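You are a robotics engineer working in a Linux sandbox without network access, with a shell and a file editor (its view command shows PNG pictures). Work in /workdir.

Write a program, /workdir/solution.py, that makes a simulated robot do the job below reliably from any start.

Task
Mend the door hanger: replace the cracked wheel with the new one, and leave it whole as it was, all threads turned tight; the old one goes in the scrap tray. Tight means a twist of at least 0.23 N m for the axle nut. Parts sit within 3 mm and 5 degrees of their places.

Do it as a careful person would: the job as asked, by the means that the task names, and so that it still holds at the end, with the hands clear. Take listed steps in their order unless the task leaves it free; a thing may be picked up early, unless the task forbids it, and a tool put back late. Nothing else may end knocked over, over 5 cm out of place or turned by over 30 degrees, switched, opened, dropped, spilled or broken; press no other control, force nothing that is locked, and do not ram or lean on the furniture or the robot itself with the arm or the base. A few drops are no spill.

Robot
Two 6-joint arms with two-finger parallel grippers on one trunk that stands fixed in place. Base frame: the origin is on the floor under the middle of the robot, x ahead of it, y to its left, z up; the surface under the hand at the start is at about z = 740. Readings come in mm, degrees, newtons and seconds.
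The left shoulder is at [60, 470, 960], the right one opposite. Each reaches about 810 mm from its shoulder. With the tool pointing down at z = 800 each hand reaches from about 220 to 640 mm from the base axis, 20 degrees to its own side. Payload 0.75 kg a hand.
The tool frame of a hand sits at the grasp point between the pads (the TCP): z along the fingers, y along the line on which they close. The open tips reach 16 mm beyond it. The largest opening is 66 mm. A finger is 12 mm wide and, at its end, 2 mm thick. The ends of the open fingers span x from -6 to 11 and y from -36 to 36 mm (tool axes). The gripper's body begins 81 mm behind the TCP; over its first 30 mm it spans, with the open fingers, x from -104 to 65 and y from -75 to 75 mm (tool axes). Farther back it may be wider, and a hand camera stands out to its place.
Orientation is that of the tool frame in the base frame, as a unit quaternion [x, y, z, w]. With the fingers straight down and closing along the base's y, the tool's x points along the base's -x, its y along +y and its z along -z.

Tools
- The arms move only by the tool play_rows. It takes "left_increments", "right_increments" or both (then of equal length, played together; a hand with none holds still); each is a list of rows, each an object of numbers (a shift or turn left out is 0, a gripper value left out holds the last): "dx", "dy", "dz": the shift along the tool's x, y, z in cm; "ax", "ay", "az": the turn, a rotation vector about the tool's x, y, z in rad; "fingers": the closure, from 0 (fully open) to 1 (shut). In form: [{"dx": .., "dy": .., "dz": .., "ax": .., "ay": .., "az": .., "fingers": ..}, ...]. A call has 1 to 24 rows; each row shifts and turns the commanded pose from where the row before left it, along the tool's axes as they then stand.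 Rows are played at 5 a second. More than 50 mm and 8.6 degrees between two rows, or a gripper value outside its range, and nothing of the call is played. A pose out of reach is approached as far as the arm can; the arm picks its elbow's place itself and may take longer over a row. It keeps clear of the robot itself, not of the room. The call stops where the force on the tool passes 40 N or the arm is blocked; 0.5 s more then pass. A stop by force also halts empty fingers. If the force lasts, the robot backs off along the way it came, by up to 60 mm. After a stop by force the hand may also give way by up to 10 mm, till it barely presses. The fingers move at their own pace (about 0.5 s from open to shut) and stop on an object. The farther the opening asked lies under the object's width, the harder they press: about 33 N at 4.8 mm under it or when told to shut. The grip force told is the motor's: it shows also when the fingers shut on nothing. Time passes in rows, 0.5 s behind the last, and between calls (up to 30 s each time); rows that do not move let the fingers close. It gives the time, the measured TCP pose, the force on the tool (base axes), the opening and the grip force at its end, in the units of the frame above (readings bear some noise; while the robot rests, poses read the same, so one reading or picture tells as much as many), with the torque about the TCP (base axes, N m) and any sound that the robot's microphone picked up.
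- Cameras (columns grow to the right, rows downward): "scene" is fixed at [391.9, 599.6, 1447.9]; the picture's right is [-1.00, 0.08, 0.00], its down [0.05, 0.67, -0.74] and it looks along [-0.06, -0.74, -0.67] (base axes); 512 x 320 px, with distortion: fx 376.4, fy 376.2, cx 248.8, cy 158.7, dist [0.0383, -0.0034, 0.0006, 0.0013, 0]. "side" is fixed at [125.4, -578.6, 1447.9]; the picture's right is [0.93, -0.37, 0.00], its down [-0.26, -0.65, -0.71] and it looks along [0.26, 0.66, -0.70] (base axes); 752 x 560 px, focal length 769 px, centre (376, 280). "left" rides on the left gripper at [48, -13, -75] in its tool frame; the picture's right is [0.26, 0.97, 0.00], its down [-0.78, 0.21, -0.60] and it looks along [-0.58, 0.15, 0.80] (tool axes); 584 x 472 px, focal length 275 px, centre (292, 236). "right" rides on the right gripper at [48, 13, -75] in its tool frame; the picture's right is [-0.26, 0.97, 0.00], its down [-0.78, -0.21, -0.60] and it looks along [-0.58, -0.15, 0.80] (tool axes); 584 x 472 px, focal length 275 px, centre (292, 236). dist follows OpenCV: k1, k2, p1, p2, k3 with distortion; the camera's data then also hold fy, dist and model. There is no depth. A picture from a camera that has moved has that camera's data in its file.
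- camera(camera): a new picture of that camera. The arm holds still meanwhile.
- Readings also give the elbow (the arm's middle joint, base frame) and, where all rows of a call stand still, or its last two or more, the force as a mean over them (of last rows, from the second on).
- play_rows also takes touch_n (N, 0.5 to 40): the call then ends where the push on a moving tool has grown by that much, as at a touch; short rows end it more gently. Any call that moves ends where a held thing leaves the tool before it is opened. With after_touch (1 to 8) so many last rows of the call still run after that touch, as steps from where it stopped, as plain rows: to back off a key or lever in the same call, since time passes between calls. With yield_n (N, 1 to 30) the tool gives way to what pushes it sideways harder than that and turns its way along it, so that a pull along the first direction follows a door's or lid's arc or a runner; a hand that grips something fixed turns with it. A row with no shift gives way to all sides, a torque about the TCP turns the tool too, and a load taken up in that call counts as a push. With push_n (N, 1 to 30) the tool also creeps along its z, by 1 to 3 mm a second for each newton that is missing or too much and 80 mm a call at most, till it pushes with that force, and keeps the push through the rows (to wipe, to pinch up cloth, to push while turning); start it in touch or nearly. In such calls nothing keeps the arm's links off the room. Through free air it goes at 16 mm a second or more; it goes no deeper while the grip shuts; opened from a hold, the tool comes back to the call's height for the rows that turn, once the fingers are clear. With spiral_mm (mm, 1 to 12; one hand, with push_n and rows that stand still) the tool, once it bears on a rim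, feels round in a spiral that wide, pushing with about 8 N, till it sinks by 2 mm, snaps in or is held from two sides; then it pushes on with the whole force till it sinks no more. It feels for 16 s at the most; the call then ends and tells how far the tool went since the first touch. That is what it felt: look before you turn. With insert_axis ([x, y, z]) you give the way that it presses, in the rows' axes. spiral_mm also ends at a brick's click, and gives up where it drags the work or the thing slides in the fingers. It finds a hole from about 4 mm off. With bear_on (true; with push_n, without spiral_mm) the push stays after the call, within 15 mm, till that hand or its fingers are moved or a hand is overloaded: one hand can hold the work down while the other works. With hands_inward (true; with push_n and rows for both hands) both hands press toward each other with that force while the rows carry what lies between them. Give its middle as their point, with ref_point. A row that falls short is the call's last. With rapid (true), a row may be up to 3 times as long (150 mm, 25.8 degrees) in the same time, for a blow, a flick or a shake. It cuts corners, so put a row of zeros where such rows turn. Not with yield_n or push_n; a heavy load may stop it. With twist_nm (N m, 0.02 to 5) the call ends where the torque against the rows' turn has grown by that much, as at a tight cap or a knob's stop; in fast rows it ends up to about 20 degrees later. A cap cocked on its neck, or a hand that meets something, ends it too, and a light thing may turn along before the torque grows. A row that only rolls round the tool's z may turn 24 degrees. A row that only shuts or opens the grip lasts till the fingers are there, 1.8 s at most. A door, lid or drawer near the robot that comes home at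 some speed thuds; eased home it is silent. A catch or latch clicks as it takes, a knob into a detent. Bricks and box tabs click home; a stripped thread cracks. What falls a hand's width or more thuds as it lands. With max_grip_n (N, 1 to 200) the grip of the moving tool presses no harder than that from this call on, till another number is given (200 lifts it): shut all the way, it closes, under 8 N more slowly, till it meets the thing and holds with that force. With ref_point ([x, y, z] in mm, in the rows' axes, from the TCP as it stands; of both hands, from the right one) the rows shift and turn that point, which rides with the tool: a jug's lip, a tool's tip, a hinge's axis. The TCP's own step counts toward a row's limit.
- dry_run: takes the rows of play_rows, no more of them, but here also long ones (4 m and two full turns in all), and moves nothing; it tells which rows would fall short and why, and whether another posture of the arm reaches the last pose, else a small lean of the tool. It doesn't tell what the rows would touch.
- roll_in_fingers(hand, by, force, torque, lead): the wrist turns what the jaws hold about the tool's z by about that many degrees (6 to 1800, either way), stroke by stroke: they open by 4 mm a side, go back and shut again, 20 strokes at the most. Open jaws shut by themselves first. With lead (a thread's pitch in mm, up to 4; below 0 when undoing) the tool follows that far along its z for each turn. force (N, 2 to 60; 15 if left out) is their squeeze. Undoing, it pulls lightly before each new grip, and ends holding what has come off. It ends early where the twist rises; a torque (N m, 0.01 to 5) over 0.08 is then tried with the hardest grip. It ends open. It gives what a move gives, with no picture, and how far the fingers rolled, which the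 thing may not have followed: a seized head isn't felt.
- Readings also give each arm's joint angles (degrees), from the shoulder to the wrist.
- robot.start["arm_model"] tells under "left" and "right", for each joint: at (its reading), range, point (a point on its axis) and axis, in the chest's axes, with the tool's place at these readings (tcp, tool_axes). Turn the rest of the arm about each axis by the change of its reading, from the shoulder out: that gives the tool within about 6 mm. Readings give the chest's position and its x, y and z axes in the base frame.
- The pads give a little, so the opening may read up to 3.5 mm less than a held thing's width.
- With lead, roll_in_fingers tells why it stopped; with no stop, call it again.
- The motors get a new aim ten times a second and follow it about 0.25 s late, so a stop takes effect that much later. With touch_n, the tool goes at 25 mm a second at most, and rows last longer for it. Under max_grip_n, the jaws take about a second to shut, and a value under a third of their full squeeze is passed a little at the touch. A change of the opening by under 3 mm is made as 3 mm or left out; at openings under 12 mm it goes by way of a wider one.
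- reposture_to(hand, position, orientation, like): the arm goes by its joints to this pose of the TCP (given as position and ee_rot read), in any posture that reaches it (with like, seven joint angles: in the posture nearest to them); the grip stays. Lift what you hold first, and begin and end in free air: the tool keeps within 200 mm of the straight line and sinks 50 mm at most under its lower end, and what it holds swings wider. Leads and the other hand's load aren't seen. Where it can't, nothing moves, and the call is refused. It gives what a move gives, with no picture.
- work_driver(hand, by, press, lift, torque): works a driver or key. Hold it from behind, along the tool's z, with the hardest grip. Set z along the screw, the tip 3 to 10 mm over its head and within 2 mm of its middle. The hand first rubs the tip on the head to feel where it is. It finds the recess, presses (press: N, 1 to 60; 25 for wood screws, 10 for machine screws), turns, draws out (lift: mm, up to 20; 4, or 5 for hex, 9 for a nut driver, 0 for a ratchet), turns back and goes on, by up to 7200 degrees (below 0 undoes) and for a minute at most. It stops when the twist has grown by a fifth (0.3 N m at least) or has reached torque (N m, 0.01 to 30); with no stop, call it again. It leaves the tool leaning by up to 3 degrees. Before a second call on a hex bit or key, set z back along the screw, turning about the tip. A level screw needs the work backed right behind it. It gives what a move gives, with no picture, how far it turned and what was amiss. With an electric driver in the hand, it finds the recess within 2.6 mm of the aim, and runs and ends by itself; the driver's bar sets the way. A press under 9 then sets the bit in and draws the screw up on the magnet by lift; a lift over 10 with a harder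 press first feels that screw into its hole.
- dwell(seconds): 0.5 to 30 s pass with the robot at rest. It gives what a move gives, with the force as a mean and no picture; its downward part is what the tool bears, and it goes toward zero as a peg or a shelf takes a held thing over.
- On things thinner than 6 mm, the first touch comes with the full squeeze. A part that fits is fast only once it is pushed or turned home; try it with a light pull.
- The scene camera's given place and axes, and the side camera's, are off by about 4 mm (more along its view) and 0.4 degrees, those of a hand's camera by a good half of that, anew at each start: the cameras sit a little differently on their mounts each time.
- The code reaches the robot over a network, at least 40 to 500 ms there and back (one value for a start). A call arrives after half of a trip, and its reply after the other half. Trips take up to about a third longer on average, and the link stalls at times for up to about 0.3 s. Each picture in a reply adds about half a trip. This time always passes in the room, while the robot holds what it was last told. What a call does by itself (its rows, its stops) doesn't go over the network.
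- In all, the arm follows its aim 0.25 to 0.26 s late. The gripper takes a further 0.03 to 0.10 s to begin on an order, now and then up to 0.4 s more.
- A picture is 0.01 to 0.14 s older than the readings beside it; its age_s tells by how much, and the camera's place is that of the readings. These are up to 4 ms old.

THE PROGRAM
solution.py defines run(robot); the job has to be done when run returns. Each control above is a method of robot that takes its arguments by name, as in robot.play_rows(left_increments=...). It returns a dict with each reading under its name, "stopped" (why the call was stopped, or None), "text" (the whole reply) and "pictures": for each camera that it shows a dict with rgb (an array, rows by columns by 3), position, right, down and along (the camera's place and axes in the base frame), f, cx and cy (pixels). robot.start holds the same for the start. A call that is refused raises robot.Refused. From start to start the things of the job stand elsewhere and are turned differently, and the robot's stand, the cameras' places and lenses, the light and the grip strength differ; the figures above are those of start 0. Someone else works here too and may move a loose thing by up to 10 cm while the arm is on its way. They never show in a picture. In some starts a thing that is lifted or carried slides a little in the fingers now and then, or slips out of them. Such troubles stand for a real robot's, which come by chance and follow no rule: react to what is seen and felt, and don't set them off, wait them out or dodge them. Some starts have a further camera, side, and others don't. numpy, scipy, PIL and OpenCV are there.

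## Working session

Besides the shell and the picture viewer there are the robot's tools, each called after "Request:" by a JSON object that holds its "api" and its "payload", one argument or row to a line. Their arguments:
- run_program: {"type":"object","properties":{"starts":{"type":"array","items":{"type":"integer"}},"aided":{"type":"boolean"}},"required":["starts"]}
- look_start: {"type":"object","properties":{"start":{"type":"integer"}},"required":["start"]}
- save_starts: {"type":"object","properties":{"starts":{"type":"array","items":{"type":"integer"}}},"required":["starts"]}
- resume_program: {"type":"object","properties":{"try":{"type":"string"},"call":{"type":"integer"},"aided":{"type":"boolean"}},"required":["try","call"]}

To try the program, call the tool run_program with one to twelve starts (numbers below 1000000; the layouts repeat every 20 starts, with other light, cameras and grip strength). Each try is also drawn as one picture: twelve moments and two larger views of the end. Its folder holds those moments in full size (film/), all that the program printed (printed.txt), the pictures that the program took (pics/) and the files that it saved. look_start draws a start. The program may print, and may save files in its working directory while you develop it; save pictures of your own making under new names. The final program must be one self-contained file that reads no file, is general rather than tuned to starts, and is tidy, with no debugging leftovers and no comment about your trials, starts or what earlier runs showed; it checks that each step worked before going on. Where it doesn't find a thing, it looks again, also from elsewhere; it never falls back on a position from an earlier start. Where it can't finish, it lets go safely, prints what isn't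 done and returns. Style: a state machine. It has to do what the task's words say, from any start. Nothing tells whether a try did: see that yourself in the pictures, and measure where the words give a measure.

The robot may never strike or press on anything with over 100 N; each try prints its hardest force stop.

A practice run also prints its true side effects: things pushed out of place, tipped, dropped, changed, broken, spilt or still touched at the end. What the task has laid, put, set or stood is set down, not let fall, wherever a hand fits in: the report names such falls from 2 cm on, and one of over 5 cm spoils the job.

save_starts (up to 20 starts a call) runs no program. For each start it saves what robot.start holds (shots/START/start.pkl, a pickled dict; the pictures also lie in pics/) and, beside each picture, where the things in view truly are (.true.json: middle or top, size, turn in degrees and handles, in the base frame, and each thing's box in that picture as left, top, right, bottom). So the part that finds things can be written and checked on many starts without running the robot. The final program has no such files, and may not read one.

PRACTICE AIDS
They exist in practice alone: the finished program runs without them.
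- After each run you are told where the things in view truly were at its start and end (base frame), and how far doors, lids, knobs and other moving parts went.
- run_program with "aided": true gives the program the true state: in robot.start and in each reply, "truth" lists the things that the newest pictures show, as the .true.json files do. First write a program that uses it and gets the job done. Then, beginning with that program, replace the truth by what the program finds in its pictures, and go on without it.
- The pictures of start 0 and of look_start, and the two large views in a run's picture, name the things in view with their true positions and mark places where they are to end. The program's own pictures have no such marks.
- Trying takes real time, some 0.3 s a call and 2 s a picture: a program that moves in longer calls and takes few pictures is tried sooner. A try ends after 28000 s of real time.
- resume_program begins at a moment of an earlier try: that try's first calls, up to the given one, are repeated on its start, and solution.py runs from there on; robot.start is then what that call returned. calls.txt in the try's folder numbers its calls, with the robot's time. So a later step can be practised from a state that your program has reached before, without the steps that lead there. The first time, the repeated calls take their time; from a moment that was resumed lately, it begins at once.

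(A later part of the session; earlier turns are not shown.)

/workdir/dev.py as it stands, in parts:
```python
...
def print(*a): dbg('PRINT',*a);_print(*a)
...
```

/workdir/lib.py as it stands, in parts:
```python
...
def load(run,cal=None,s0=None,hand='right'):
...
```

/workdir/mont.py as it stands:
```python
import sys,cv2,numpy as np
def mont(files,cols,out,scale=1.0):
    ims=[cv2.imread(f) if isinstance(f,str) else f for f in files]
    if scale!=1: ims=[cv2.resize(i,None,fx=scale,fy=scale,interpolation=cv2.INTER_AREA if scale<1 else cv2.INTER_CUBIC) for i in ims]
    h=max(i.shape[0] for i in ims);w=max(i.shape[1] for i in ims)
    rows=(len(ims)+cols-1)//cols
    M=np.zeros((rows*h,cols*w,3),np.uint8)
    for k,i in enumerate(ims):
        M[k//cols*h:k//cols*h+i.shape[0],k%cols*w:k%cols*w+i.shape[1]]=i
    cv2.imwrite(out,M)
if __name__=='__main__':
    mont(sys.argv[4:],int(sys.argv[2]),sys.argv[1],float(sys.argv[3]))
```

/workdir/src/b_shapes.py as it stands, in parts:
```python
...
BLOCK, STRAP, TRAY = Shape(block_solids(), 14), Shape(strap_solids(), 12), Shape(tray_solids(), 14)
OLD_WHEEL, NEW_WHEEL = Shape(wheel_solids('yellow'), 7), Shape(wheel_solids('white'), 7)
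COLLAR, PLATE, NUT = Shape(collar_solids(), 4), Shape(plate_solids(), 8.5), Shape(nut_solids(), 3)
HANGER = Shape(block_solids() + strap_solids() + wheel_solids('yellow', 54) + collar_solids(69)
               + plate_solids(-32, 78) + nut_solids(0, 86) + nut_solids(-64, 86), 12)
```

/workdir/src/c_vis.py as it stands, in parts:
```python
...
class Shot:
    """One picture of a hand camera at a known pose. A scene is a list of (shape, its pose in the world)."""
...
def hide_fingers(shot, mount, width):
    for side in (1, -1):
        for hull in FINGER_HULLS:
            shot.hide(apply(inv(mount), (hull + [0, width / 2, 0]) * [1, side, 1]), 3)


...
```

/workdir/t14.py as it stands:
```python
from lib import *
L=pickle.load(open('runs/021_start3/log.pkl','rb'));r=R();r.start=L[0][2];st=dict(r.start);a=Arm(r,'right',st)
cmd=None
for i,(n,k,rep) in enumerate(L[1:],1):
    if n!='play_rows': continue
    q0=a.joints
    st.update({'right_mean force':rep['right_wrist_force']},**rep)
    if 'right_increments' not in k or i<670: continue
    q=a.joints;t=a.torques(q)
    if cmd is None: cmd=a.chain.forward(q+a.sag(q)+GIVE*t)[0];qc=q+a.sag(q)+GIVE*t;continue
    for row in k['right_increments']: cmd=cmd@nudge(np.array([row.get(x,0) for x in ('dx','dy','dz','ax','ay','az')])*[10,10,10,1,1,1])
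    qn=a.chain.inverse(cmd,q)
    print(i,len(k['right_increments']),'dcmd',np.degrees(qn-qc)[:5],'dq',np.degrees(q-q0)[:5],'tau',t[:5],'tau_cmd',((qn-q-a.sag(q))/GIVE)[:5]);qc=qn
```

Request:
{"api": "run_program", "payload": {
  "starts": [3,7],
  "aided": true
}}

```text
start 3: the program ran to its end; ended at 554 s after 192 calls; force stops 0; side effects: none; picture: runs/022_start3/film.png
truly, at the start (base frame, mm): new wheel middle [416.0, -343.0, 751.0], turned -125.0 degrees; cheek plate middle [520.0, -127.0, 818.0], turned -90.0 degrees; axle nut middle [520.0, -95.0, 826.0], turned -90.0 degrees; axle nut middle [520.0, -159.0, 826.0], turned -90.0 degrees; cracked wheel middle [520.0, -95.0, 794.0], turned -90.0 degrees; scrap top [334.0, 152.0, 744.0], turned -71.0 degrees; combination spanner middle [417.0, -112.0, 757.0], turned -64.0 degrees; spanner rest middle [416.0, -113.0, 747.0], turned -64.0 degrees; scrap tray middle [334.0, 152.0, 754.0], turned -71.0 degrees; hanger strap middle [520.0, -43.0, 801.0], turned -90.0 degrees; thumb nut middle [317.0, 292.0, 749.0], turned 0.0 degrees; star knob middle [390.0, 299.0, 754.0], turned 0.0 degrees; thick washer middle [320.0, 355.0, 744.0], turned 0.0 degrees; brass liner middle [470.0, 309.0, 762.0], turned 0.0 degrees; nylon liner middle [398.0, -420.0, 748.0], turned -115.0 degrees; star knob middle [390.0, 379.0, 754.0], turned 0.0 degrees
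truly, at the end (base frame, mm): new wheel middle [416.0, -343.0, 751.0], turned -125.0 degrees; brass collar middle [520.0, -95.0, 809.0], turned -90.0 degrees; cheek plate middle [515.0, -126.0, 828.0], turned -99.0 degrees; axle nut middle [466.0, -237.0, 744.0], turned -31.0 degrees; axle nut middle [521.0, -235.0, 744.0], turned -90.0 degrees; cracked wheel middle [520.0, -95.0, 794.0], turned -90.0 degrees; scrap top [334.0, 152.0, 744.0], turned -71.0 degrees; combination spanner middle [417.0, -112.0, 757.0], turned -64.0 degrees; spanner rest middle [416.0, -113.0, 747.0], turned -64.0 degrees; hanger strap middle [520.0, -43.0, 801.0], turned -90.0 degrees; scrap tray middle [334.0, 152.0, 754.0], turned -71.0 degrees; star knob middle [390.0, 379.0, 754.0], turned 0.0 degrees; thick washer middle [320.0, 355.0, 744.0], turned 0.0 degrees; thick washer middle [320.0, 415.0, 744.0], turned 0.0 degrees; thumb nut middle [317.0, 292.0, 749.0], turned 0.0 degrees; star knob middle [390.0, 299.0, 754.0], turned 0.0 degrees
Setback in pick: stopped in row 8 (right hand): the held thing left the tool; the commanded pose is now the measured one
Setback in pick: there is no way to grip the cheek plate
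Setback in pick: there is no way to grip the cheek plate
Setback in pick: there is no way to grip the cheek plate
Traceback (most recent call last):
  File "solution.py", line 1676, in run
    try: _run(robot)
         ~~~~^^^^^^^
  File "solution.py", line 1609, in run
    state = getattr(job, state)()
  File "solution.py", line 1644, in g
    r=f(s,*a,**k)
  File "solution.py", line 1592, in recover
    arm.grip(arm.width + 10)
    ~~~~~~~~^^^^^^^^^^^^^^^^
  File "solution.py", line 1644, in g
    r=f(s,*a,**k)
  File "solution.py", line 897, in grip
    self.play([{'fingers': closure(width)}] + PAUSE)
    ~~~~~~~~~^^^^^^^^^^^^^^^^^^^^^^^^^^^^^^^^^^^^^^^
  File "solution.py", line 820, in play
    reply = self.robot.play_rows(**{f'{self.hand}_increments': rows[first:first + 24]}, **options)
  File "solution.py", line 1631, in f
    if len(LOG)>MAXCALLS or s.n>MAXPICS or JOB[0].setbacks>MAXSET: raise KeyboardInterrupt('calls')
                                                                   ^^^^^^^^^^^^^^^^^^^^^^^^^^^^^^^^
KeyboardInterrupt: calls

calls 193 pics 31 real 356 wait 310 undone ['the cracked wheel is not in the scrap tray', 'the new wheel is not in its place', 'the collar is not in its place', 'the cheek plate is not in its place', 'the axle nut is not in its place', "the post's nut is not in its place", 'the axle nut is not turned tight', "the post's nut is not turned tight"]

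start 7: the program ran to its end; ended at 365 s after 129 calls; force stops 0; side effects: hr nut1 is still touched; picture: runs/022_start7/film.png
truly, at the start (base frame, mm): new wheel middle [400.0, -324.0, 751.0], turned -95.0 degrees; brass collar middle [470.0, -145.0, 809.0], turned -90.0 degrees; cheek plate middle [470.0, -177.0, 818.0], turned -90.0 degrees; axle nut middle [470.0, -145.0, 826.0], turned -90.0 degrees; axle nut middle [470.0, -209.0, 826.0], turned -90.0 degrees; cracked wheel middle [470.0, -145.0, 794.0], turned -90.0 degrees; scrap top [338.0, 113.0, 744.0], turned -107.0 degrees; combination spanner middle [360.0, -154.0, 757.0], turned -71.0 degrees; scrap tray middle [338.0, 113.0, 754.0], turned -107.0 degrees; hanger strap middle [470.0, -93.0, 801.0], turned -90.0 degrees; spanner rest middle [360.0, -154.0, 747.0], turned -71.0 degrees; thumb nut middle [267.0, 242.0, 749.0], turned 0.0 degrees; star knob middle [340.0, 249.0, 754.0], turned 0.0 degrees; brass liner middle [420.0, 259.0, 762.0], turned 0.0 degrees; thick washer middle [270.0, 305.0, 744.0], turned 0.0 degrees; drill bushing middle [480.0, 259.0, 763.0], turned 0.0 degrees
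truly, at the end (base frame, mm): new wheel middle [400.0, -324.0, 751.0], turned -95.0 degrees; brass collar middle [470.0, -145.0, 809.0], turned -90.0 degrees; cheek plate middle [470.0, -177.0, 818.0], turned -91.0 degrees; axle nut middle [473.0, -284.0, 744.0], turned -30.0 degrees; axle nut middle [386.0, -51.0, 844.0], turned -30.0 degrees; cracked wheel middle [470.0, -145.0, 794.0], turned -90.0 degrees; scrap top [338.0, 113.0, 744.0], turned -107.0 degrees; hanger strap middle [470.0, -93.0, 801.0], turned -90.0 degrees; combination spanner middle [360.0, -154.0, 757.0], turned -71.0 degrees; spanner rest middle [360.0, -154.0, 747.0], turned -71.0 degrees; scrap tray middle [338.0, 113.0, 754.0], turned -107.0 degrees; leaflet middle [653.0, -26.0, 873.0], turned -93.0 degrees; star knob middle [340.0, 329.0, 754.0], turned 0.0 degrees; keeper bar middle [305.0, 445.0, 751.0], turned -78.0 degrees; thick washer middle [270.0, 365.0, 744.0], turned 0.0 degrees; brass liner middle [420.0, 321.0, 762.0], turned 0.0 degrees
Setback in carry: there is no place for the post's nut
Setback in carry: there is no place for the post's nut
Setback in carry: there is no place for the post's nut
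Setback in carry: there is no place for the post's nut
Traceback (most recent call last):
  File "solution.py", line 1676, in run
    try: _run(robot)
         ~~~~^^^^^^^
  File "solution.py", line 1609, in run
    state = getattr(job, state)()
  File "solution.py", line 1644, in g
    r=f(s,*a,**k)
  File "solution.py", line 1589, in recover
    arm.rise(self.lift_of(part) + 4, pace=8)
    ~~~~~~~~^^^^^^^^^^^^^^^^^^^^^^^^^^^^^^^^
  File "solution.py", line 870, in rise
    self.go(shift(z=mm) @ self.at, **options)
    ~~~~~~~^^^^^^^^^^^^^^^^^^^^^^^^^^^^^^^^^^
  File "solution.py", line 1644, in g
    r=f(s,*a,**k)
  File "solution.py", line 867, in go
    self.drive(path, **options)
    ~~~~~~~~~~^^^^^^^^^^^^^^^^^
  File "solution.py", line 847, in drive
    self.play(rows + PAUSE)
    ~~~~~~~~~^^^^^^^^^^^^^^
  File "solution.py", line 820, in play
    reply = self.robot.play_rows(**{f'{self.hand}_increments': rows[first:first + 24]}, **options)
  File "solution.py", line 1631, in f
    if len(LOG)>MAXCALLS or s.n>MAXPICS or JOB[0].setbacks>MAXSET: raise KeyboardInterrupt('calls')
                                                                   ^^^^^^^^^^^^^^^^^^^^^^^^^^^^^^^^
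KeyboardInterrupt: calls

calls 130 pics 18 real 247 wait 224 undone ['the cracked wheel is not in the scrap tray', 'the new wheel is not in its place', 'the axle nut is not in its place', "the post's nut is not in its place", 'the axle nut is not turned tight', "the post's nut is not turned tight"]
```

```bash
cd /workdir && grep -v "strap \[" runs/022_start3/dbg.txt | sed 's/ moved.*//' | sed -n '27,105p' | cut -c1-170; echo ...; grep -v "strap \[" runs/022_start3/dbg.txt | sed 's/ moved.*//' | grep -A32 "== pick the cheek" | head -48| cut -c1-170
```

```text
[25]    track hanger pic 11 share 0.99 merit 0.39 [-0.27  0.14  0.32] tilt 0.25 yaw -0.02
[25]    learn right pic 11 res [0.08 0.03 0.1 ]
[25] == search the new wheel None right t=44
[25]    spot new wheel pic 11 share 0.74 merit 0.46 [-102.02  -32.59   29.12] tilt 66.75 yaw -157.5 ERR [  1.96 215.41  18.09] 0
[25]    spot new wheel pic 10 share 0.86 merit 0.4 [107.64  35.08  22.3 ] tilt 51.64 yaw 46.66 ERR [211.65 283.11  11.29] 0
[25]    spot new wheel pic 9 share 0.38 merit 0.83 [-100.62  -30.92   22.67] tilt 75.48 yaw 84.71 ERR [  3.37 217.11  11.68] 0
[25]    spot new wheel pic 8 share 0.67 merit 0.8 [-93.38 -31.7   22.57] tilt 63.89 yaw -118.22 ERR [ 10.63 216.27  11.55] 0
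[25]    spot new wheel pic 7 share 0.77 merit 0.7 [147.94 201.22  29.02] tilt 45.8 yaw 18.92 ERR [251.97 449.24  18.  ] 0
[25]    spot new wheel pic 6 share 0.84 merit 0.59 [143.28 156.16  24.88] tilt 45.5 yaw 168.42 ERR [247.26 404.17  13.91] 0
[25]    spot new wheel pic 5 share 0.78 merit 0.69 [156.84 239.2   34.14] tilt 58.53 yaw -31.1 ERR [260.85 487.17  23.12] 0
[25]    spot new wheel pic 4 share 1.0 merit 0.12 [ -89.6  -252.85   27.28] tilt 30.02 yaw -55.63 ERR [14.42 -4.88 16.27] 0
[27]    fly right [-17.79 -14.46 147.6 ] yaw -179.38 lean 12.0 slack 65.12 at [-17.22 -14.71 148.84]
[28]    learn right pic 12 res [ 0.2   0.14 -0.06]
[28]    spot new wheel pic 12 share 0.81 merit 0.84 [-94.19 -17.6   28.21] tilt 62.35 yaw 17.05 ERR [  9.83 230.4   17.24] 0
[29]    fly right [-94.19 -17.6  118.95] yaw 180.0 lean 0.0 slack 86.99 at [-94.99 -17.   119.84]
[30]    learn right pic 13 res [0.11 0.14 0.12]
[30]    track new wheel pic 13 share 0.33 merit 0.33 [-98.94 -18.01  30.92] tilt 62.36 yaw 11.79 ERR [  5.08 229.99  19.96] 0
[30]    track new wheel pic 13 share 0.32 merit 0.35 [-100.6   -11.22   38.18] tilt 63.0 yaw 16.37 ERR [  3.42 236.78  27.21] 0
[32]    fly right [-17.74 -14.53 147.6 ] yaw -100.62 lean 12.0 slack 65.85 at [-19.62 -13.08 148.85]
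[33]    learn right pic 14 res [-0.42 -0.04 -0.04]
[33]    spot new wheel pic 14 share 0.99 merit 0.72 [-104.52 -249.31    9.56] tilt 0.86 yaw 111.58 ERR [-0.53 -1.28 -1.44] 0
[34]    fly right [-104.52 -249.31  100.3 ] yaw -100.0 lean 0.0 slack 225.91 at [-101.78 -247.22  100.03]
[35]    track new wheel pic 15 share 0.81 merit 0.76 [-102.79 -248.99    9.46] tilt 0.39 yaw 111.6 ERR [ 1.2  -0.96 -1.54] 0
[35] == search the scrap tray None right t=75
[35]    spot scrap tray pic 15 share 0.08 merit -0.23 [-184.86 -309.56   14.8 ] tilt 2.95 yaw 161.8
[35]    spot scrap tray pic 14 share 0.15 merit -0.0 [-192.03 -427.74   12.01] tilt 8.69 yaw -34.29
[35]    spot scrap tray pic 13 share 0.93 merit 0.12 [-186.7   245.64   -4.38] tilt 4.27 yaw 14.5
[36]    fly right [-207.44  196.82  114.76] yaw -82.32 lean 24.0 slack 55.87 at [-205.15  195.44  112.26]
[37]    learn right pic 16 res [-0.49  0.12  0.14]
[37]    track scrap tray pic 16 share 0.44 merit 0.62 [-185.89  242.76   -4.95] tilt 7.08 yaw 18.92 ERR [ 1.68 -3.69 -5.55] 0
[37] == unscrew the post's nut bench right t=82
[38]    fly right [ -0.69 -63.56 144.3 ] yaw -60.09 lean 0.0 slack 41.16 at [ -1.47 -62.65 144.57]
[39]    learn right pic 17 res [-0.09 -0.1   0.18]
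[39]    track axle nut pic 17 share 1.0 merit 0.87 [ -0.22 -64.12  86.35] tilt 0.45 yaw 0.58 ERR [-0.22 -0.12  0.35] 0
[40]    go [ -0.19 -63.45 113.65] miss [ 0.4   1.36 -0.87 -0.04 -0.33  0.1 ] F [3.75 1.61 4.36] w 30.9
[40]    settled 0 [ 0.4   1.36 -0.87 -0.04 -0.33  0.1 ]
[41]    go [ -0.19 -63.45  99.65] miss [-0.02  0.21  1.06  0.16  0.42  0.17] F [4.09 2.03 6.7 ] w 30.9
[42]    roll -60.0 twist -161.1 torque 0.01 w 30.9 [ -0.63 -66.49  98.87] F [-6.48 -6.59  7.96]
[45]    settled 3 [-0.76  0.27 -0.44  0.07 -0.    0.1 ]
[46]    grip 0 16.0 32.6
[47]    roll 329.1 twist 168.0 torque 0.0 w 16.0 [ -1.66 -64.33 101.4 ] F [ 0.7  -0.02  1.15]
[48]    roll -300.0 twist -131.98 torque 0.0 w 30.9 [ -2.16 -63.92 101.21] F [-0.95 -1.38 -1.59]
[50]    settled 2 [ 0.06  0.15 -0.45  0.01  0.5  -0.11]
[51]    grip 0 16.0 32.7
[52]    roll 299.99 twist 167.7 torque 0.0 w 16.0 [ -0.79 -64.05 102.76] F [-2.33 -1.16  0.43]
[53]    roll -300.0 twist -132.01 torque 0.02 w 30.9 [  0.58 -63.06 103.85] F [2.08 1.63 0.49]
[54]    settled 1 [ 0.21  0.32  0.07  0.24 -0.06 -0.1 ]
[55]    grip 0 16.0 33.2
[56]    roll 300.4 twist 167.7 torque 0.04 w 16.0 [  0.36 -63.88 103.35] F [2.41 1.78 7.68]
[57]    roll -300.0 twist -131.68 torque 0.05 w 30.9 [  0.14 -64.63 101.34] F [-11.72  -8.14   0.84]
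[59]    settled 2 [-0.44 -0.72  0.5  -0.03 -0.02 -0.05]
[60]    grip 0 16.0 32.8
[61]    roll 300.3 twist 168.13 torque 0.02 w 16.0 [  3.01 -62.64 103.84] F [-4.65 -3.19  2.92]
[62]    roll -300.0 twist -131.51 torque 0.06 w 30.9 [  1.38 -63.36 102.44] F [-11.8   -8.39   0.95]
[65]    settled 3 [-0.1  -0.2   0.27 -0.05 -0.09  0.21]
[66]    grip 0 16.0 33.2
[67]    roll 299.9 twist 168.02 torque 0.02 w 16.0 [  1.07 -63.65 105.56] F [-11.99  -7.25   0.29]
[68]    roll -300.0 twist -131.59 torque 0.03 w 30.9 [  2.58 -63.95 106.04] F [-7.59 -4.97  0.85]
[69]    settled 1 [ 0.05  0.05  0.35 -0.16 -0.84  0.1 ]
[70]    grip 0 16.0 32.3
[71]    roll 299.61 twist 167.79 torque 0.05 w 16.0 [ -0.37 -63.91 106.72] F [-7.5  -5.48 -0.18]
[72]    roll -300.0 twist -131.68 torque 0.01 w 30.9 [  0.16 -63.37 108.22] F [ 1.99  1.41 -0.41]
[72]    settled 0 [-0.36 -0.08 -0.95 -0.24 -0.86 -0.28]
[73]    grip 0 16.0 32.8
[74]    roll 78.54 twist -53.49 torque 0.05 w 16.0 [ -0.3  -63.7  108.21] F [-0.2   0.26  1.35]
[75]    roll -60.0 twist -112.99 torque 0.01 w 30.9 [  0.4  -63.29 108.87] F [ 0.26  0.37 -0.66]
[76]    settled 1 [ 0.03 -0.11  0.59  0.22 -0.3   0.31]
[77]    grip 0 16.0 32.9
[78]    roll 282.49 twist 167.7 torque 0.08 w 16.0 [ -0.37 -63.92 107.73] F [15.33 10.45 -0.02]
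[79]    go [ -0.37 -63.92 114.73] miss [-2.42 -2.04 -7.42 -0.53  0.76 -0.03] F [-0.78 -0.43 -7.01] w 16.0
[80]    go [  2.05 -61.88 134.15] miss [ 0.86  0.56  0.15  0.02 -0.03 -0.08] F [-0.56 -0.36 -6.59] w 16.0
[80] == carry the post's nut bench right t=169
[81]    fly right [   3.11 -140.11   36.72] yaw 179.77 lean 1.16 slack 96.03 at [   2.85 -137.85   44.5 ]
[82]    learn right pic 18 res [-0.17 -0.06  0.19]
[82]    track axle nut pic 18 share 0.89 merit 0.45 [   2.1  -137.85   31.44] tilt 1.23 yaw 0.52 ERR [ 0.1   0.15 -0.56] 1
[82] == set_down the post's nut bench right t=173
[83]    go [   0.52 -140.24   25.12] miss [ 0.19  0.7  -2.74 -0.02  0.11  0.09] F [-1.65 -0.37  3.62] w 16.0
[84]    go [   0.52 -140.24   15.12] miss [-0.34  0.44 -1.58  0.02  0.02  0.2 ] F [-12.09  -6.51   5.8 ] w 16.0
[85]    grip 27.3 27.2 0.5
...
[162] == pick the cheek plate bench right t=303
[162]    grasp bench 0.29 ('right', array([ -0.22, -36.85,  91.11]), -90, 8) 0.3s
[163]    fly right [ -0.22 -36.85 136.11] yaw -90.09 lean 8.0 slack 42.66 at [  0.99 -36.19 134.06]
[164]    learn right pic 23 res [-0.3  -0.06 -0.04]
[164]    track cheek plate pic 23 share 0.95 merit 0.53 [ -0.04 -32.37  78.39] tilt 0.44 yaw 0.07 ERR [-0.04  0.63  0.49] 0
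[164]    grasp bench 0.28 ('right', array([  0.03, -37.62,  91.47]), -90, 8) 0.3s
[165]    go [  0.03 -37.62 134.02] miss [ 0.92  0.77  1.39  0.08 -0.05  0.2 ] F [19.01 13.55 -0.9 ] w 47.0
[166]    go [  0.09 -37.62 103.07] miss [-0.7   0.25 -1.7   0.02  0.18 -0.07] F [2.98 2.05 4.32] w 47.0
[167]    go [  0.03 -37.62  91.47] miss [0.64 0.7  1.28 0.08 0.03 0.19] F [2.48 1.05 4.07] w 47.0
[169]    settled 2 [ 0.37  0.16 -0.17  0.43 -0.41  0.06]
[170]    grip 0 35.7 32.9
[171] STOPPED stopped in row 8 (right hand): the held thing left the tool; the commanded pose is now the measured one
[171] PRINT Setback in pick: stopped in row 8 (right hand): the held thing left the tool; the commanded pose is now the measured one
[171] == recover the cheek plate bench right t=313
[171] == search the cheek plate bench right t=313
[173]    fly right [ -6.68 -36.94 149.4 ] yaw -179.85 lean 6.0 slack 49.41 at [-10.2  -40.4  129.87]
[174]    learn right pic 24 res [ 0.08 -0.14 -0.03]
[174]    spot cheek plate pic 24 share 0.57 merit 0.81 [-89.19 -36.91  32.56] tilt 55.45 yaw -148.7 ERR [-84.26  -5.94 -55.38] 14
[176]    fly right [ -6.68 -36.94 149.4 ] yaw -100.16 lean 6.0 slack 49.44 at [ -7.94 -38.09 144.37]
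[177]    learn right pic 25 res [-0.1   0.14  0.09]
[177]    spot cheek plate pic 25 share 0.83 merit 0.9 [-105.05    0.69   36.  ] tilt 63.02 yaw 43.9 ERR [-100.13   31.65  -51.95] 14
[178]    fly right [-105.05    0.69  148.88] yaw -100.0 lean 0.0 slack 75.6 at [-104.22   -0.82  149.09]
[179]    learn right pic 26 res [-0.41  0.04 -0.06]
[179]    track cheek plate pic 26 share 0.29 merit 0.21 [-104.18    1.44   35.41] tilt 67.8 yaw 39.76 ERR [-99.26  32.39 -52.55] 14
[179]    track cheek plate pic 26 share 0.28 merit 0.3 [-105.1     3.67   37.32] tilt 67.86 yaw 40.15 ERR [-100.18   34.62  -50.64] 14
[180]    fly right [ -6.68 -36.94 149.4 ] yaw 0.15 lean 6.0 slack 49.47 at [ -7.9  -35.41 148.08]
[181]    learn right pic 27 res [-0.39 -0.34 -0.1 ]
[181]    spot cheek plate pic 27 share 0.77 merit 0.79 [ 23.94 -16.56  67.1 ] tilt 59.61 yaw 132.28 ERR [ 29.03  14.43 -20.85] 14
[182]    fly right [  5.18 -30.66 177.51] yaw 0.61 lean 12.0 slack 50.39 at [  2.01 -33.11 175.43]
[183]    learn right pic 28 res [ 0.03 -0.36 -0.02]
[183]    track cheek plate pic 28 share 0.77 merit 0.51 [ 22.3  -16.48  66.13] tilt 64.88 yaw 136.74 ERR [ 27.39  14.51 -21.83] 14
[183] == pick the collar bench right t=336
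[183]    grasp bench 1.63 ('right', array([-3.31,  3.05, 82.11]), 135, 8) 0.3s
--
[189] == pick the cheek plate bench right t=353
[189]    grasp bench inf None 0.3s
[189] PRINT Setback in pick: there is no way to grip the cheek plate
[189] == recover the cheek plate bench right t=353
[190]    grip 75.9 65.9 0.1
[190] == pick the cheek plate bench right t=354
[190]    grasp bench inf None 0.3s
[190] PRINT Setback in pick: there is no way to grip the cheek plate
[190] == recover the cheek plate bench right t=354
[191]    grip 75.9 65.9 0.1
[191] == pick the cheek plate bench right t=355
[191]    grasp bench inf None 0.3s
[191] PRINT Setback in pick: there is no way to grip the cheek plate
[191] == recover the cheek plate bench right t=355
```

```bash
cd /workdir && grep -v "strap \[" runs/022_start7/dbg.txt | sed 's/ moved.*//' | grep -B8 -A4 "== carry the post" | head -24| cut -c1-170
```

```text
[115]    grip 0 15.9 33.5
[116]    roll 97.53 twist -35.3 torque 0.02 w 15.9 [ -0.4  -64.29 106.66] F [-7.79 -4.37  0.12]
[117]    roll -120.0 twist -155.01 torque 0.0 w 31.1 [ -0.45 -64.72 107.45] F [-3.38 -2.71 -1.41]
[119]    settled 2 [-0.81 -0.49  0.99 -0.28  0.46  0.07]
[120]    grip 0 15.9 32.8
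[121]    roll 323.0 twist 167.41 torque 0.04 w 15.9 [  1.22 -64.33 107.54] F [-0.3  -0.06 -0.08]
[122]    go [  1.22 -64.33 114.54] miss [-0.39 -0.13 -1.41  0.03  0.   -0.41] F [-0.16 -0.35 -7.07] w 15.9
[123]    go [  1.61 -64.19 127.95] miss [-0.77 -0.47 -0.82  0.   -0.    0.01] F [ 1.38  0.76 -6.67] w 15.9
[123] == carry the post's nut bench right t=234
[124]    fly right [-82.6   93.95  36.55] yaw -179.59 lean 1.04 slack 77.76 at [-82.93  93.42  39.78]
[125]    learn right pic 18 res [ 0.07 -0.11  0.01]
[125]    track axle nut pic 18 share 0.94 merit 0.52 [-83.9   93.36  27.38] tilt 2.08 yaw 60.19 ERR [0.1  0.36 0.38] 2
[125] PRINT Setback in carry: there is no place for the post's nut
[125] == recover the post's nut bench right t=238
[126]    go [-83.04  93.32  58.8 ] miss [-0.16 -1.09 -1.15 -0.33  0.04 -0.04] F [ 3.07  4.51 -6.61] w 15.9
[126] == carry the post's nut bench right t=240
[126] PRINT Setback in carry: there is no place for the post's nut
[126] == recover the post's nut bench right t=241
[127]    go [-82.87  94.41  78.95] miss [-0.1   0.02 -0.14  0.14 -0.09  0.04] F [-0.55 -0.9  -7.26] w 15.9
[127] == carry the post's nut bench right t=243
[127] PRINT Setback in carry: there is no place for the post's nut
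[127] == recover the post's nut bench right t=243
[128]    go [-82.77  94.39  98.09] miss [ 0.4   0.44  0.26  0.04 -0.01  0.05] F [-0.21 -0.01 -7.03] w 15.9
[128] == carry the post's nut bench right t=245
```

```bash
cd /workdir && sed -i "s/021_start3/'+sys.argv[1]+'/; s/i<670/not int(sys.argv[2])<=i<=int(sys.argv[3])/; s/print(i,len(k\['right_increments'\]),/print(i,len(k['right_increments']),np.degrees(q[2]).round(),/" t14.py && python3 t14.py 022_start3 166 180; python3 - <<'E'
import pickle
L=pickle.load(open('/workdir/runs/022_start3/log.pkl','rb'))
for i in (171,172,173): print(i,L[i][2]['time_s'],[l[:200] for l in L[i][2]['text'].split('\n') if not l.startswith(('left_','right_','chest','time_s','truth'))])
E
python3 mont.py v/m.png 2 1.2 runs/022_start3/pics/024_right.png runs/022_start3/pics/025_right.png runs/022_start3/pics/027_right.png runs/022_start3/pics/012_right.png
```

```text
167 6 59.0 dcmd [ 0.04  0.93  0.86  0.29 -1.65] dq [ 0.04  0.79  1.37  0.11 -2.03] tau [ 0.26  1.82  1.16  0.07 -0.24] tau_cmd [ 0.05  2.09 -0.45  0.2   0.71]
168 5 58.0 dcmd [-0.14  0.15 -1.27  0.09  0.59] dq [-0.01  0.5  -1.22  0.38  0.99] tau [-0.17  1.44 -1.   -0.04 -0.22] tau_cmd [-0.33  1.37 -0.6  -0.21 -0.35]
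169 5 58.0 dcmd [ 0.06 -1.03  0.25 -0.36  0.35] dq [ 0.05  0.   -0.06 -0.48  0.35] tau [ 0.11 -0.07 -0.54 -0.06  0.28] tau_cmd [-0.3  -0.77  0.43 -0.04 -0.33]
170 5 58.0 dcmd [ 0.  0. -0. -0.  0.] dq [-0.   -0.02 -0.03 -0.09  0.18] tau [-0.05  0.95 -0.31  0.08  0.28] tau_cmd [-0.3  -0.73  0.53  0.08 -0.8 ]
171 8 55.0 dcmd [ 0.02 -4.21 -2.17 -0.25  3.54] dq [-0.04 -2.79 -2.29 -0.01  3.6 ] tau [-0.02 -3.55 -1.93  0.09  0.23] tau_cmd [-0.14 -3.7   0.93 -0.26 -0.97]
172 24 58.0 dcmd [ 1.95 -2.24  2.65 -4.74 -0.19] dq [ 1.93 -0.48  2.3  -4.89 -0.12] tau [ 0.52 -3.63 -0.53 -0.03  0.12] tau_cmd [-0.09 -7.38  2.1  -0.05 -1.17]
173 18 59.0 dcmd [ 1.09 -1.31  1.05 -2.71 -0.06] dq [ 0.92 -1.41  1.09 -2.4  -0.01] tau [ 0.34 -2.93 -0.31 -0.1   0.29] tau_cmd [ 0.37 -7.2   1.99 -0.48 -1.28]
175 24 59.0 dcmd [-0.07 -0.61 -0.28  0.08 -0.17] dq [ 0.02 -0.65 -0.2   0.01  0.02] tau [ 0.17 -2.67 -1.77  0.01  0.27] tau_cmd [ 0.13 -7.14  1.71 -0.38 -1.78]
176 20 58.0 dcmd [ 0.03 -0.7  -0.18  0.   -0.03] dq [ 0.05 -0.63 -0.18 -0.05  0.09] tau [ 0.02 -3.07 -1.58  0.08  0.29] tau_cmd [ 0.06 -7.28  1.72 -0.3  -2.1 ]
178 8 70.0 dcmd [10.19 -6.48 11.64 -0.33  0.97] dq [ 9.89 -6.94 11.48 -0.17  0.59] tau [ 0.28 -3.28  1.07  0.03  0.04] tau_cmd [ 0.91 -6.48  2.25 -0.54 -1.11]
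180 20 58.0 dcmd [-10.17   8.76 -12.2    0.53  -0.87] dq [ -9.71   6.69 -11.7    0.29  -0.67] tau [-0.17  1.81 -1.35  0.    0.27] tau_cmd [-0.41 -2.01  0.56 -0.2  -1.63]
171 487.5 ["right joints allow a turn about the tool's z of: [40.0, -300.0]", 'stopped in row 8 (right hand): the held thing left the tool; the commanded pose is now the measured one']
172 493.4 ["right joints allow a turn about the tool's z of: [210.0, -130.0]"]
173 498.0 ["right joints allow a turn about the tool's z of: [310.0, -40.0]"][ WARN:0@0.009] global loadsave.cpp:275 findDecoder imread_('runs/022_start3/pics/024_right.png'): can't open/read file: check file path/integrity
[ WARN:0@0.009] global loadsave.cpp:275 findDecoder imread_('runs/022_start3/pics/025_right.png'): can't open/read file: check file path/integrity
[ WARN:0@0.019] global loadsave.cpp:275 findDecoder imread_('runs/022_start3/pics/012_right.png'): can't open/read file: check file path/integrity
Traceback (most recent call last):
  File "/workdir/mont.py", line 12, in <module>
    mont(sys.argv[4:],int(sys.argv[2]),sys.argv[1],float(sys.argv[3]))
    ~~~~^^^^^^^^^^^^^^^^^^^^^^^^^^^^^^^^^^^^^^^^^^^^^^^^^^^^^^^^^^^^^^
  File "/workdir/mont.py", line 4, in mont
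    if scale!=1: ims=[cv2.resize(i,None,fx=scale,fy=scale,interpolation=cv2.INTER_AREA if scale<1 else cv2.INTER_CUBIC) for i in ims]
                      ~~~~~~~~~~^^^^^^^^^^^^^^^^^^^^^^^^^^^^^^^^^^^^^^^^^^^^^^^^^^^^^^^^^^^^^^^^^^^^^^^^^^^^^^^^^^^^^^^
cv2.error: OpenCV(4.12.0) /io/opencv/modules/imgproc/src/resize.cpp:4208: error: (-215:Assertion failed) !ssize.empty() in function 'resize'
```

View /workdir/v/m.png

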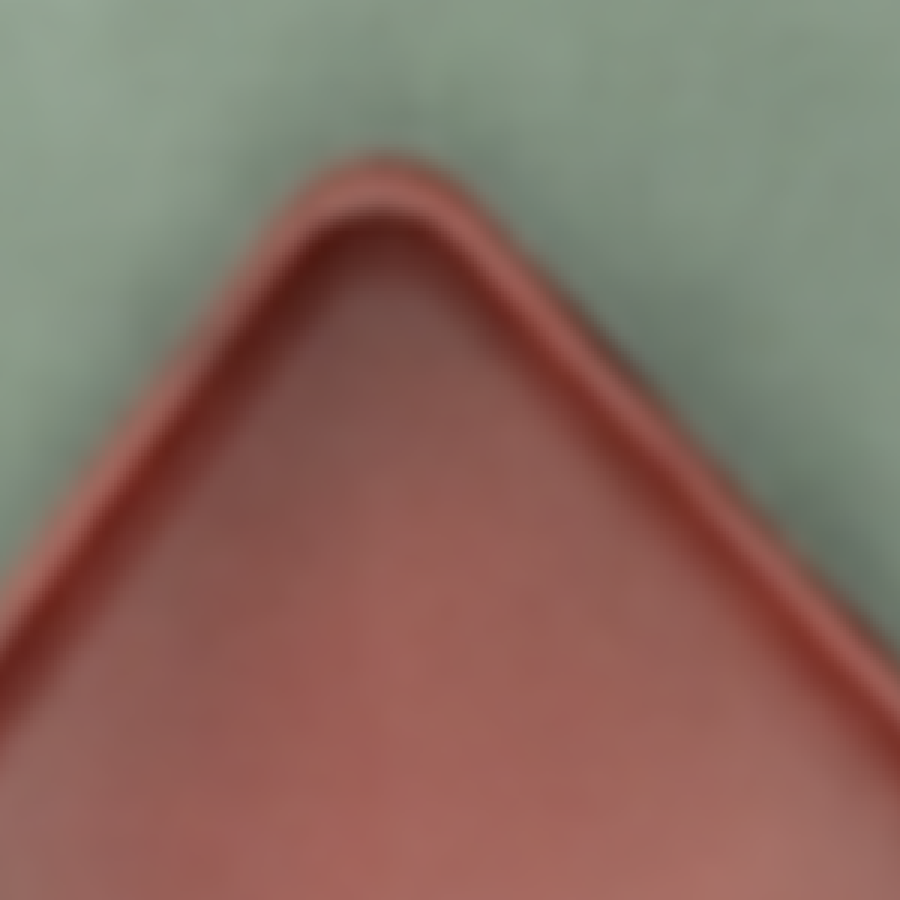

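```bash
cd /workdir && ls runs/022_start3/pics/*.png | xargs -n1 basename | tr '\n' ' '; cat >> lib.py <<'E'
SH={'cracked wheel':OLD_WHEEL,'new wheel':NEW_WHEEL,'brass collar':COLLAR,'cheek plate':PLATE,'axle nut':NUT,'scrap tray':TRAY,'block':BLOCK,'strap':STRAP,'hanger':HANGER}
def picfile(run,n): return sorted(f for f in glob.glob(f'/workdir/runs/{run}/pics/*.png') if not os.path.basename(f).startswith('000'))[n-1]
def looks(run): return pickle.load(open(f'/workdir/runs/{run}/looks.pkl','rb'))
def shot_of(run,l):
    hand,mount,width,gains=l['meta']
    sh=Shot(dict(rgb=np.array(Image.open(picfile(run,l['n'])).convert('RGB')),f=274.7,cx=292,cy=236),l['cam'],gains);hide_fingers(sh,mount,width)
    return sh,SH[l['shape']],[(SH[n],T) for n,T in l['scene']]
E
cat > pics.py <<'E'
from lib import *
run=sys.argv[1];os.system('python3 mont.py v/m.png %s %s '%(sys.argv[2],sys.argv[3])+' '.join(picfile(run,int(n)) for n in sys.argv[4:]))
E
python3 pics.py 022_start3 2 1.2 24 25 27 12
```

```text
000_left.png 000_right.png 000_scene.png 000_side.png 001_right.png 002_left.png 003_right.png 009_left.png 014_left.png 017_left.png 020_left.png 027_right.png 030_right.png 033_right.png 036_right.png 040_right.png 043_right.png 047_right.png 050_right.png 053_right.png 055_right.png 109_right.png 116_right.png 118_right.png 193_right.png 200_right.png 202_right.png 213_right.png 216_right.png 218_right.png 221_right.png 223_right.png 225_right.png 227_right.png 229_right.png 
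```

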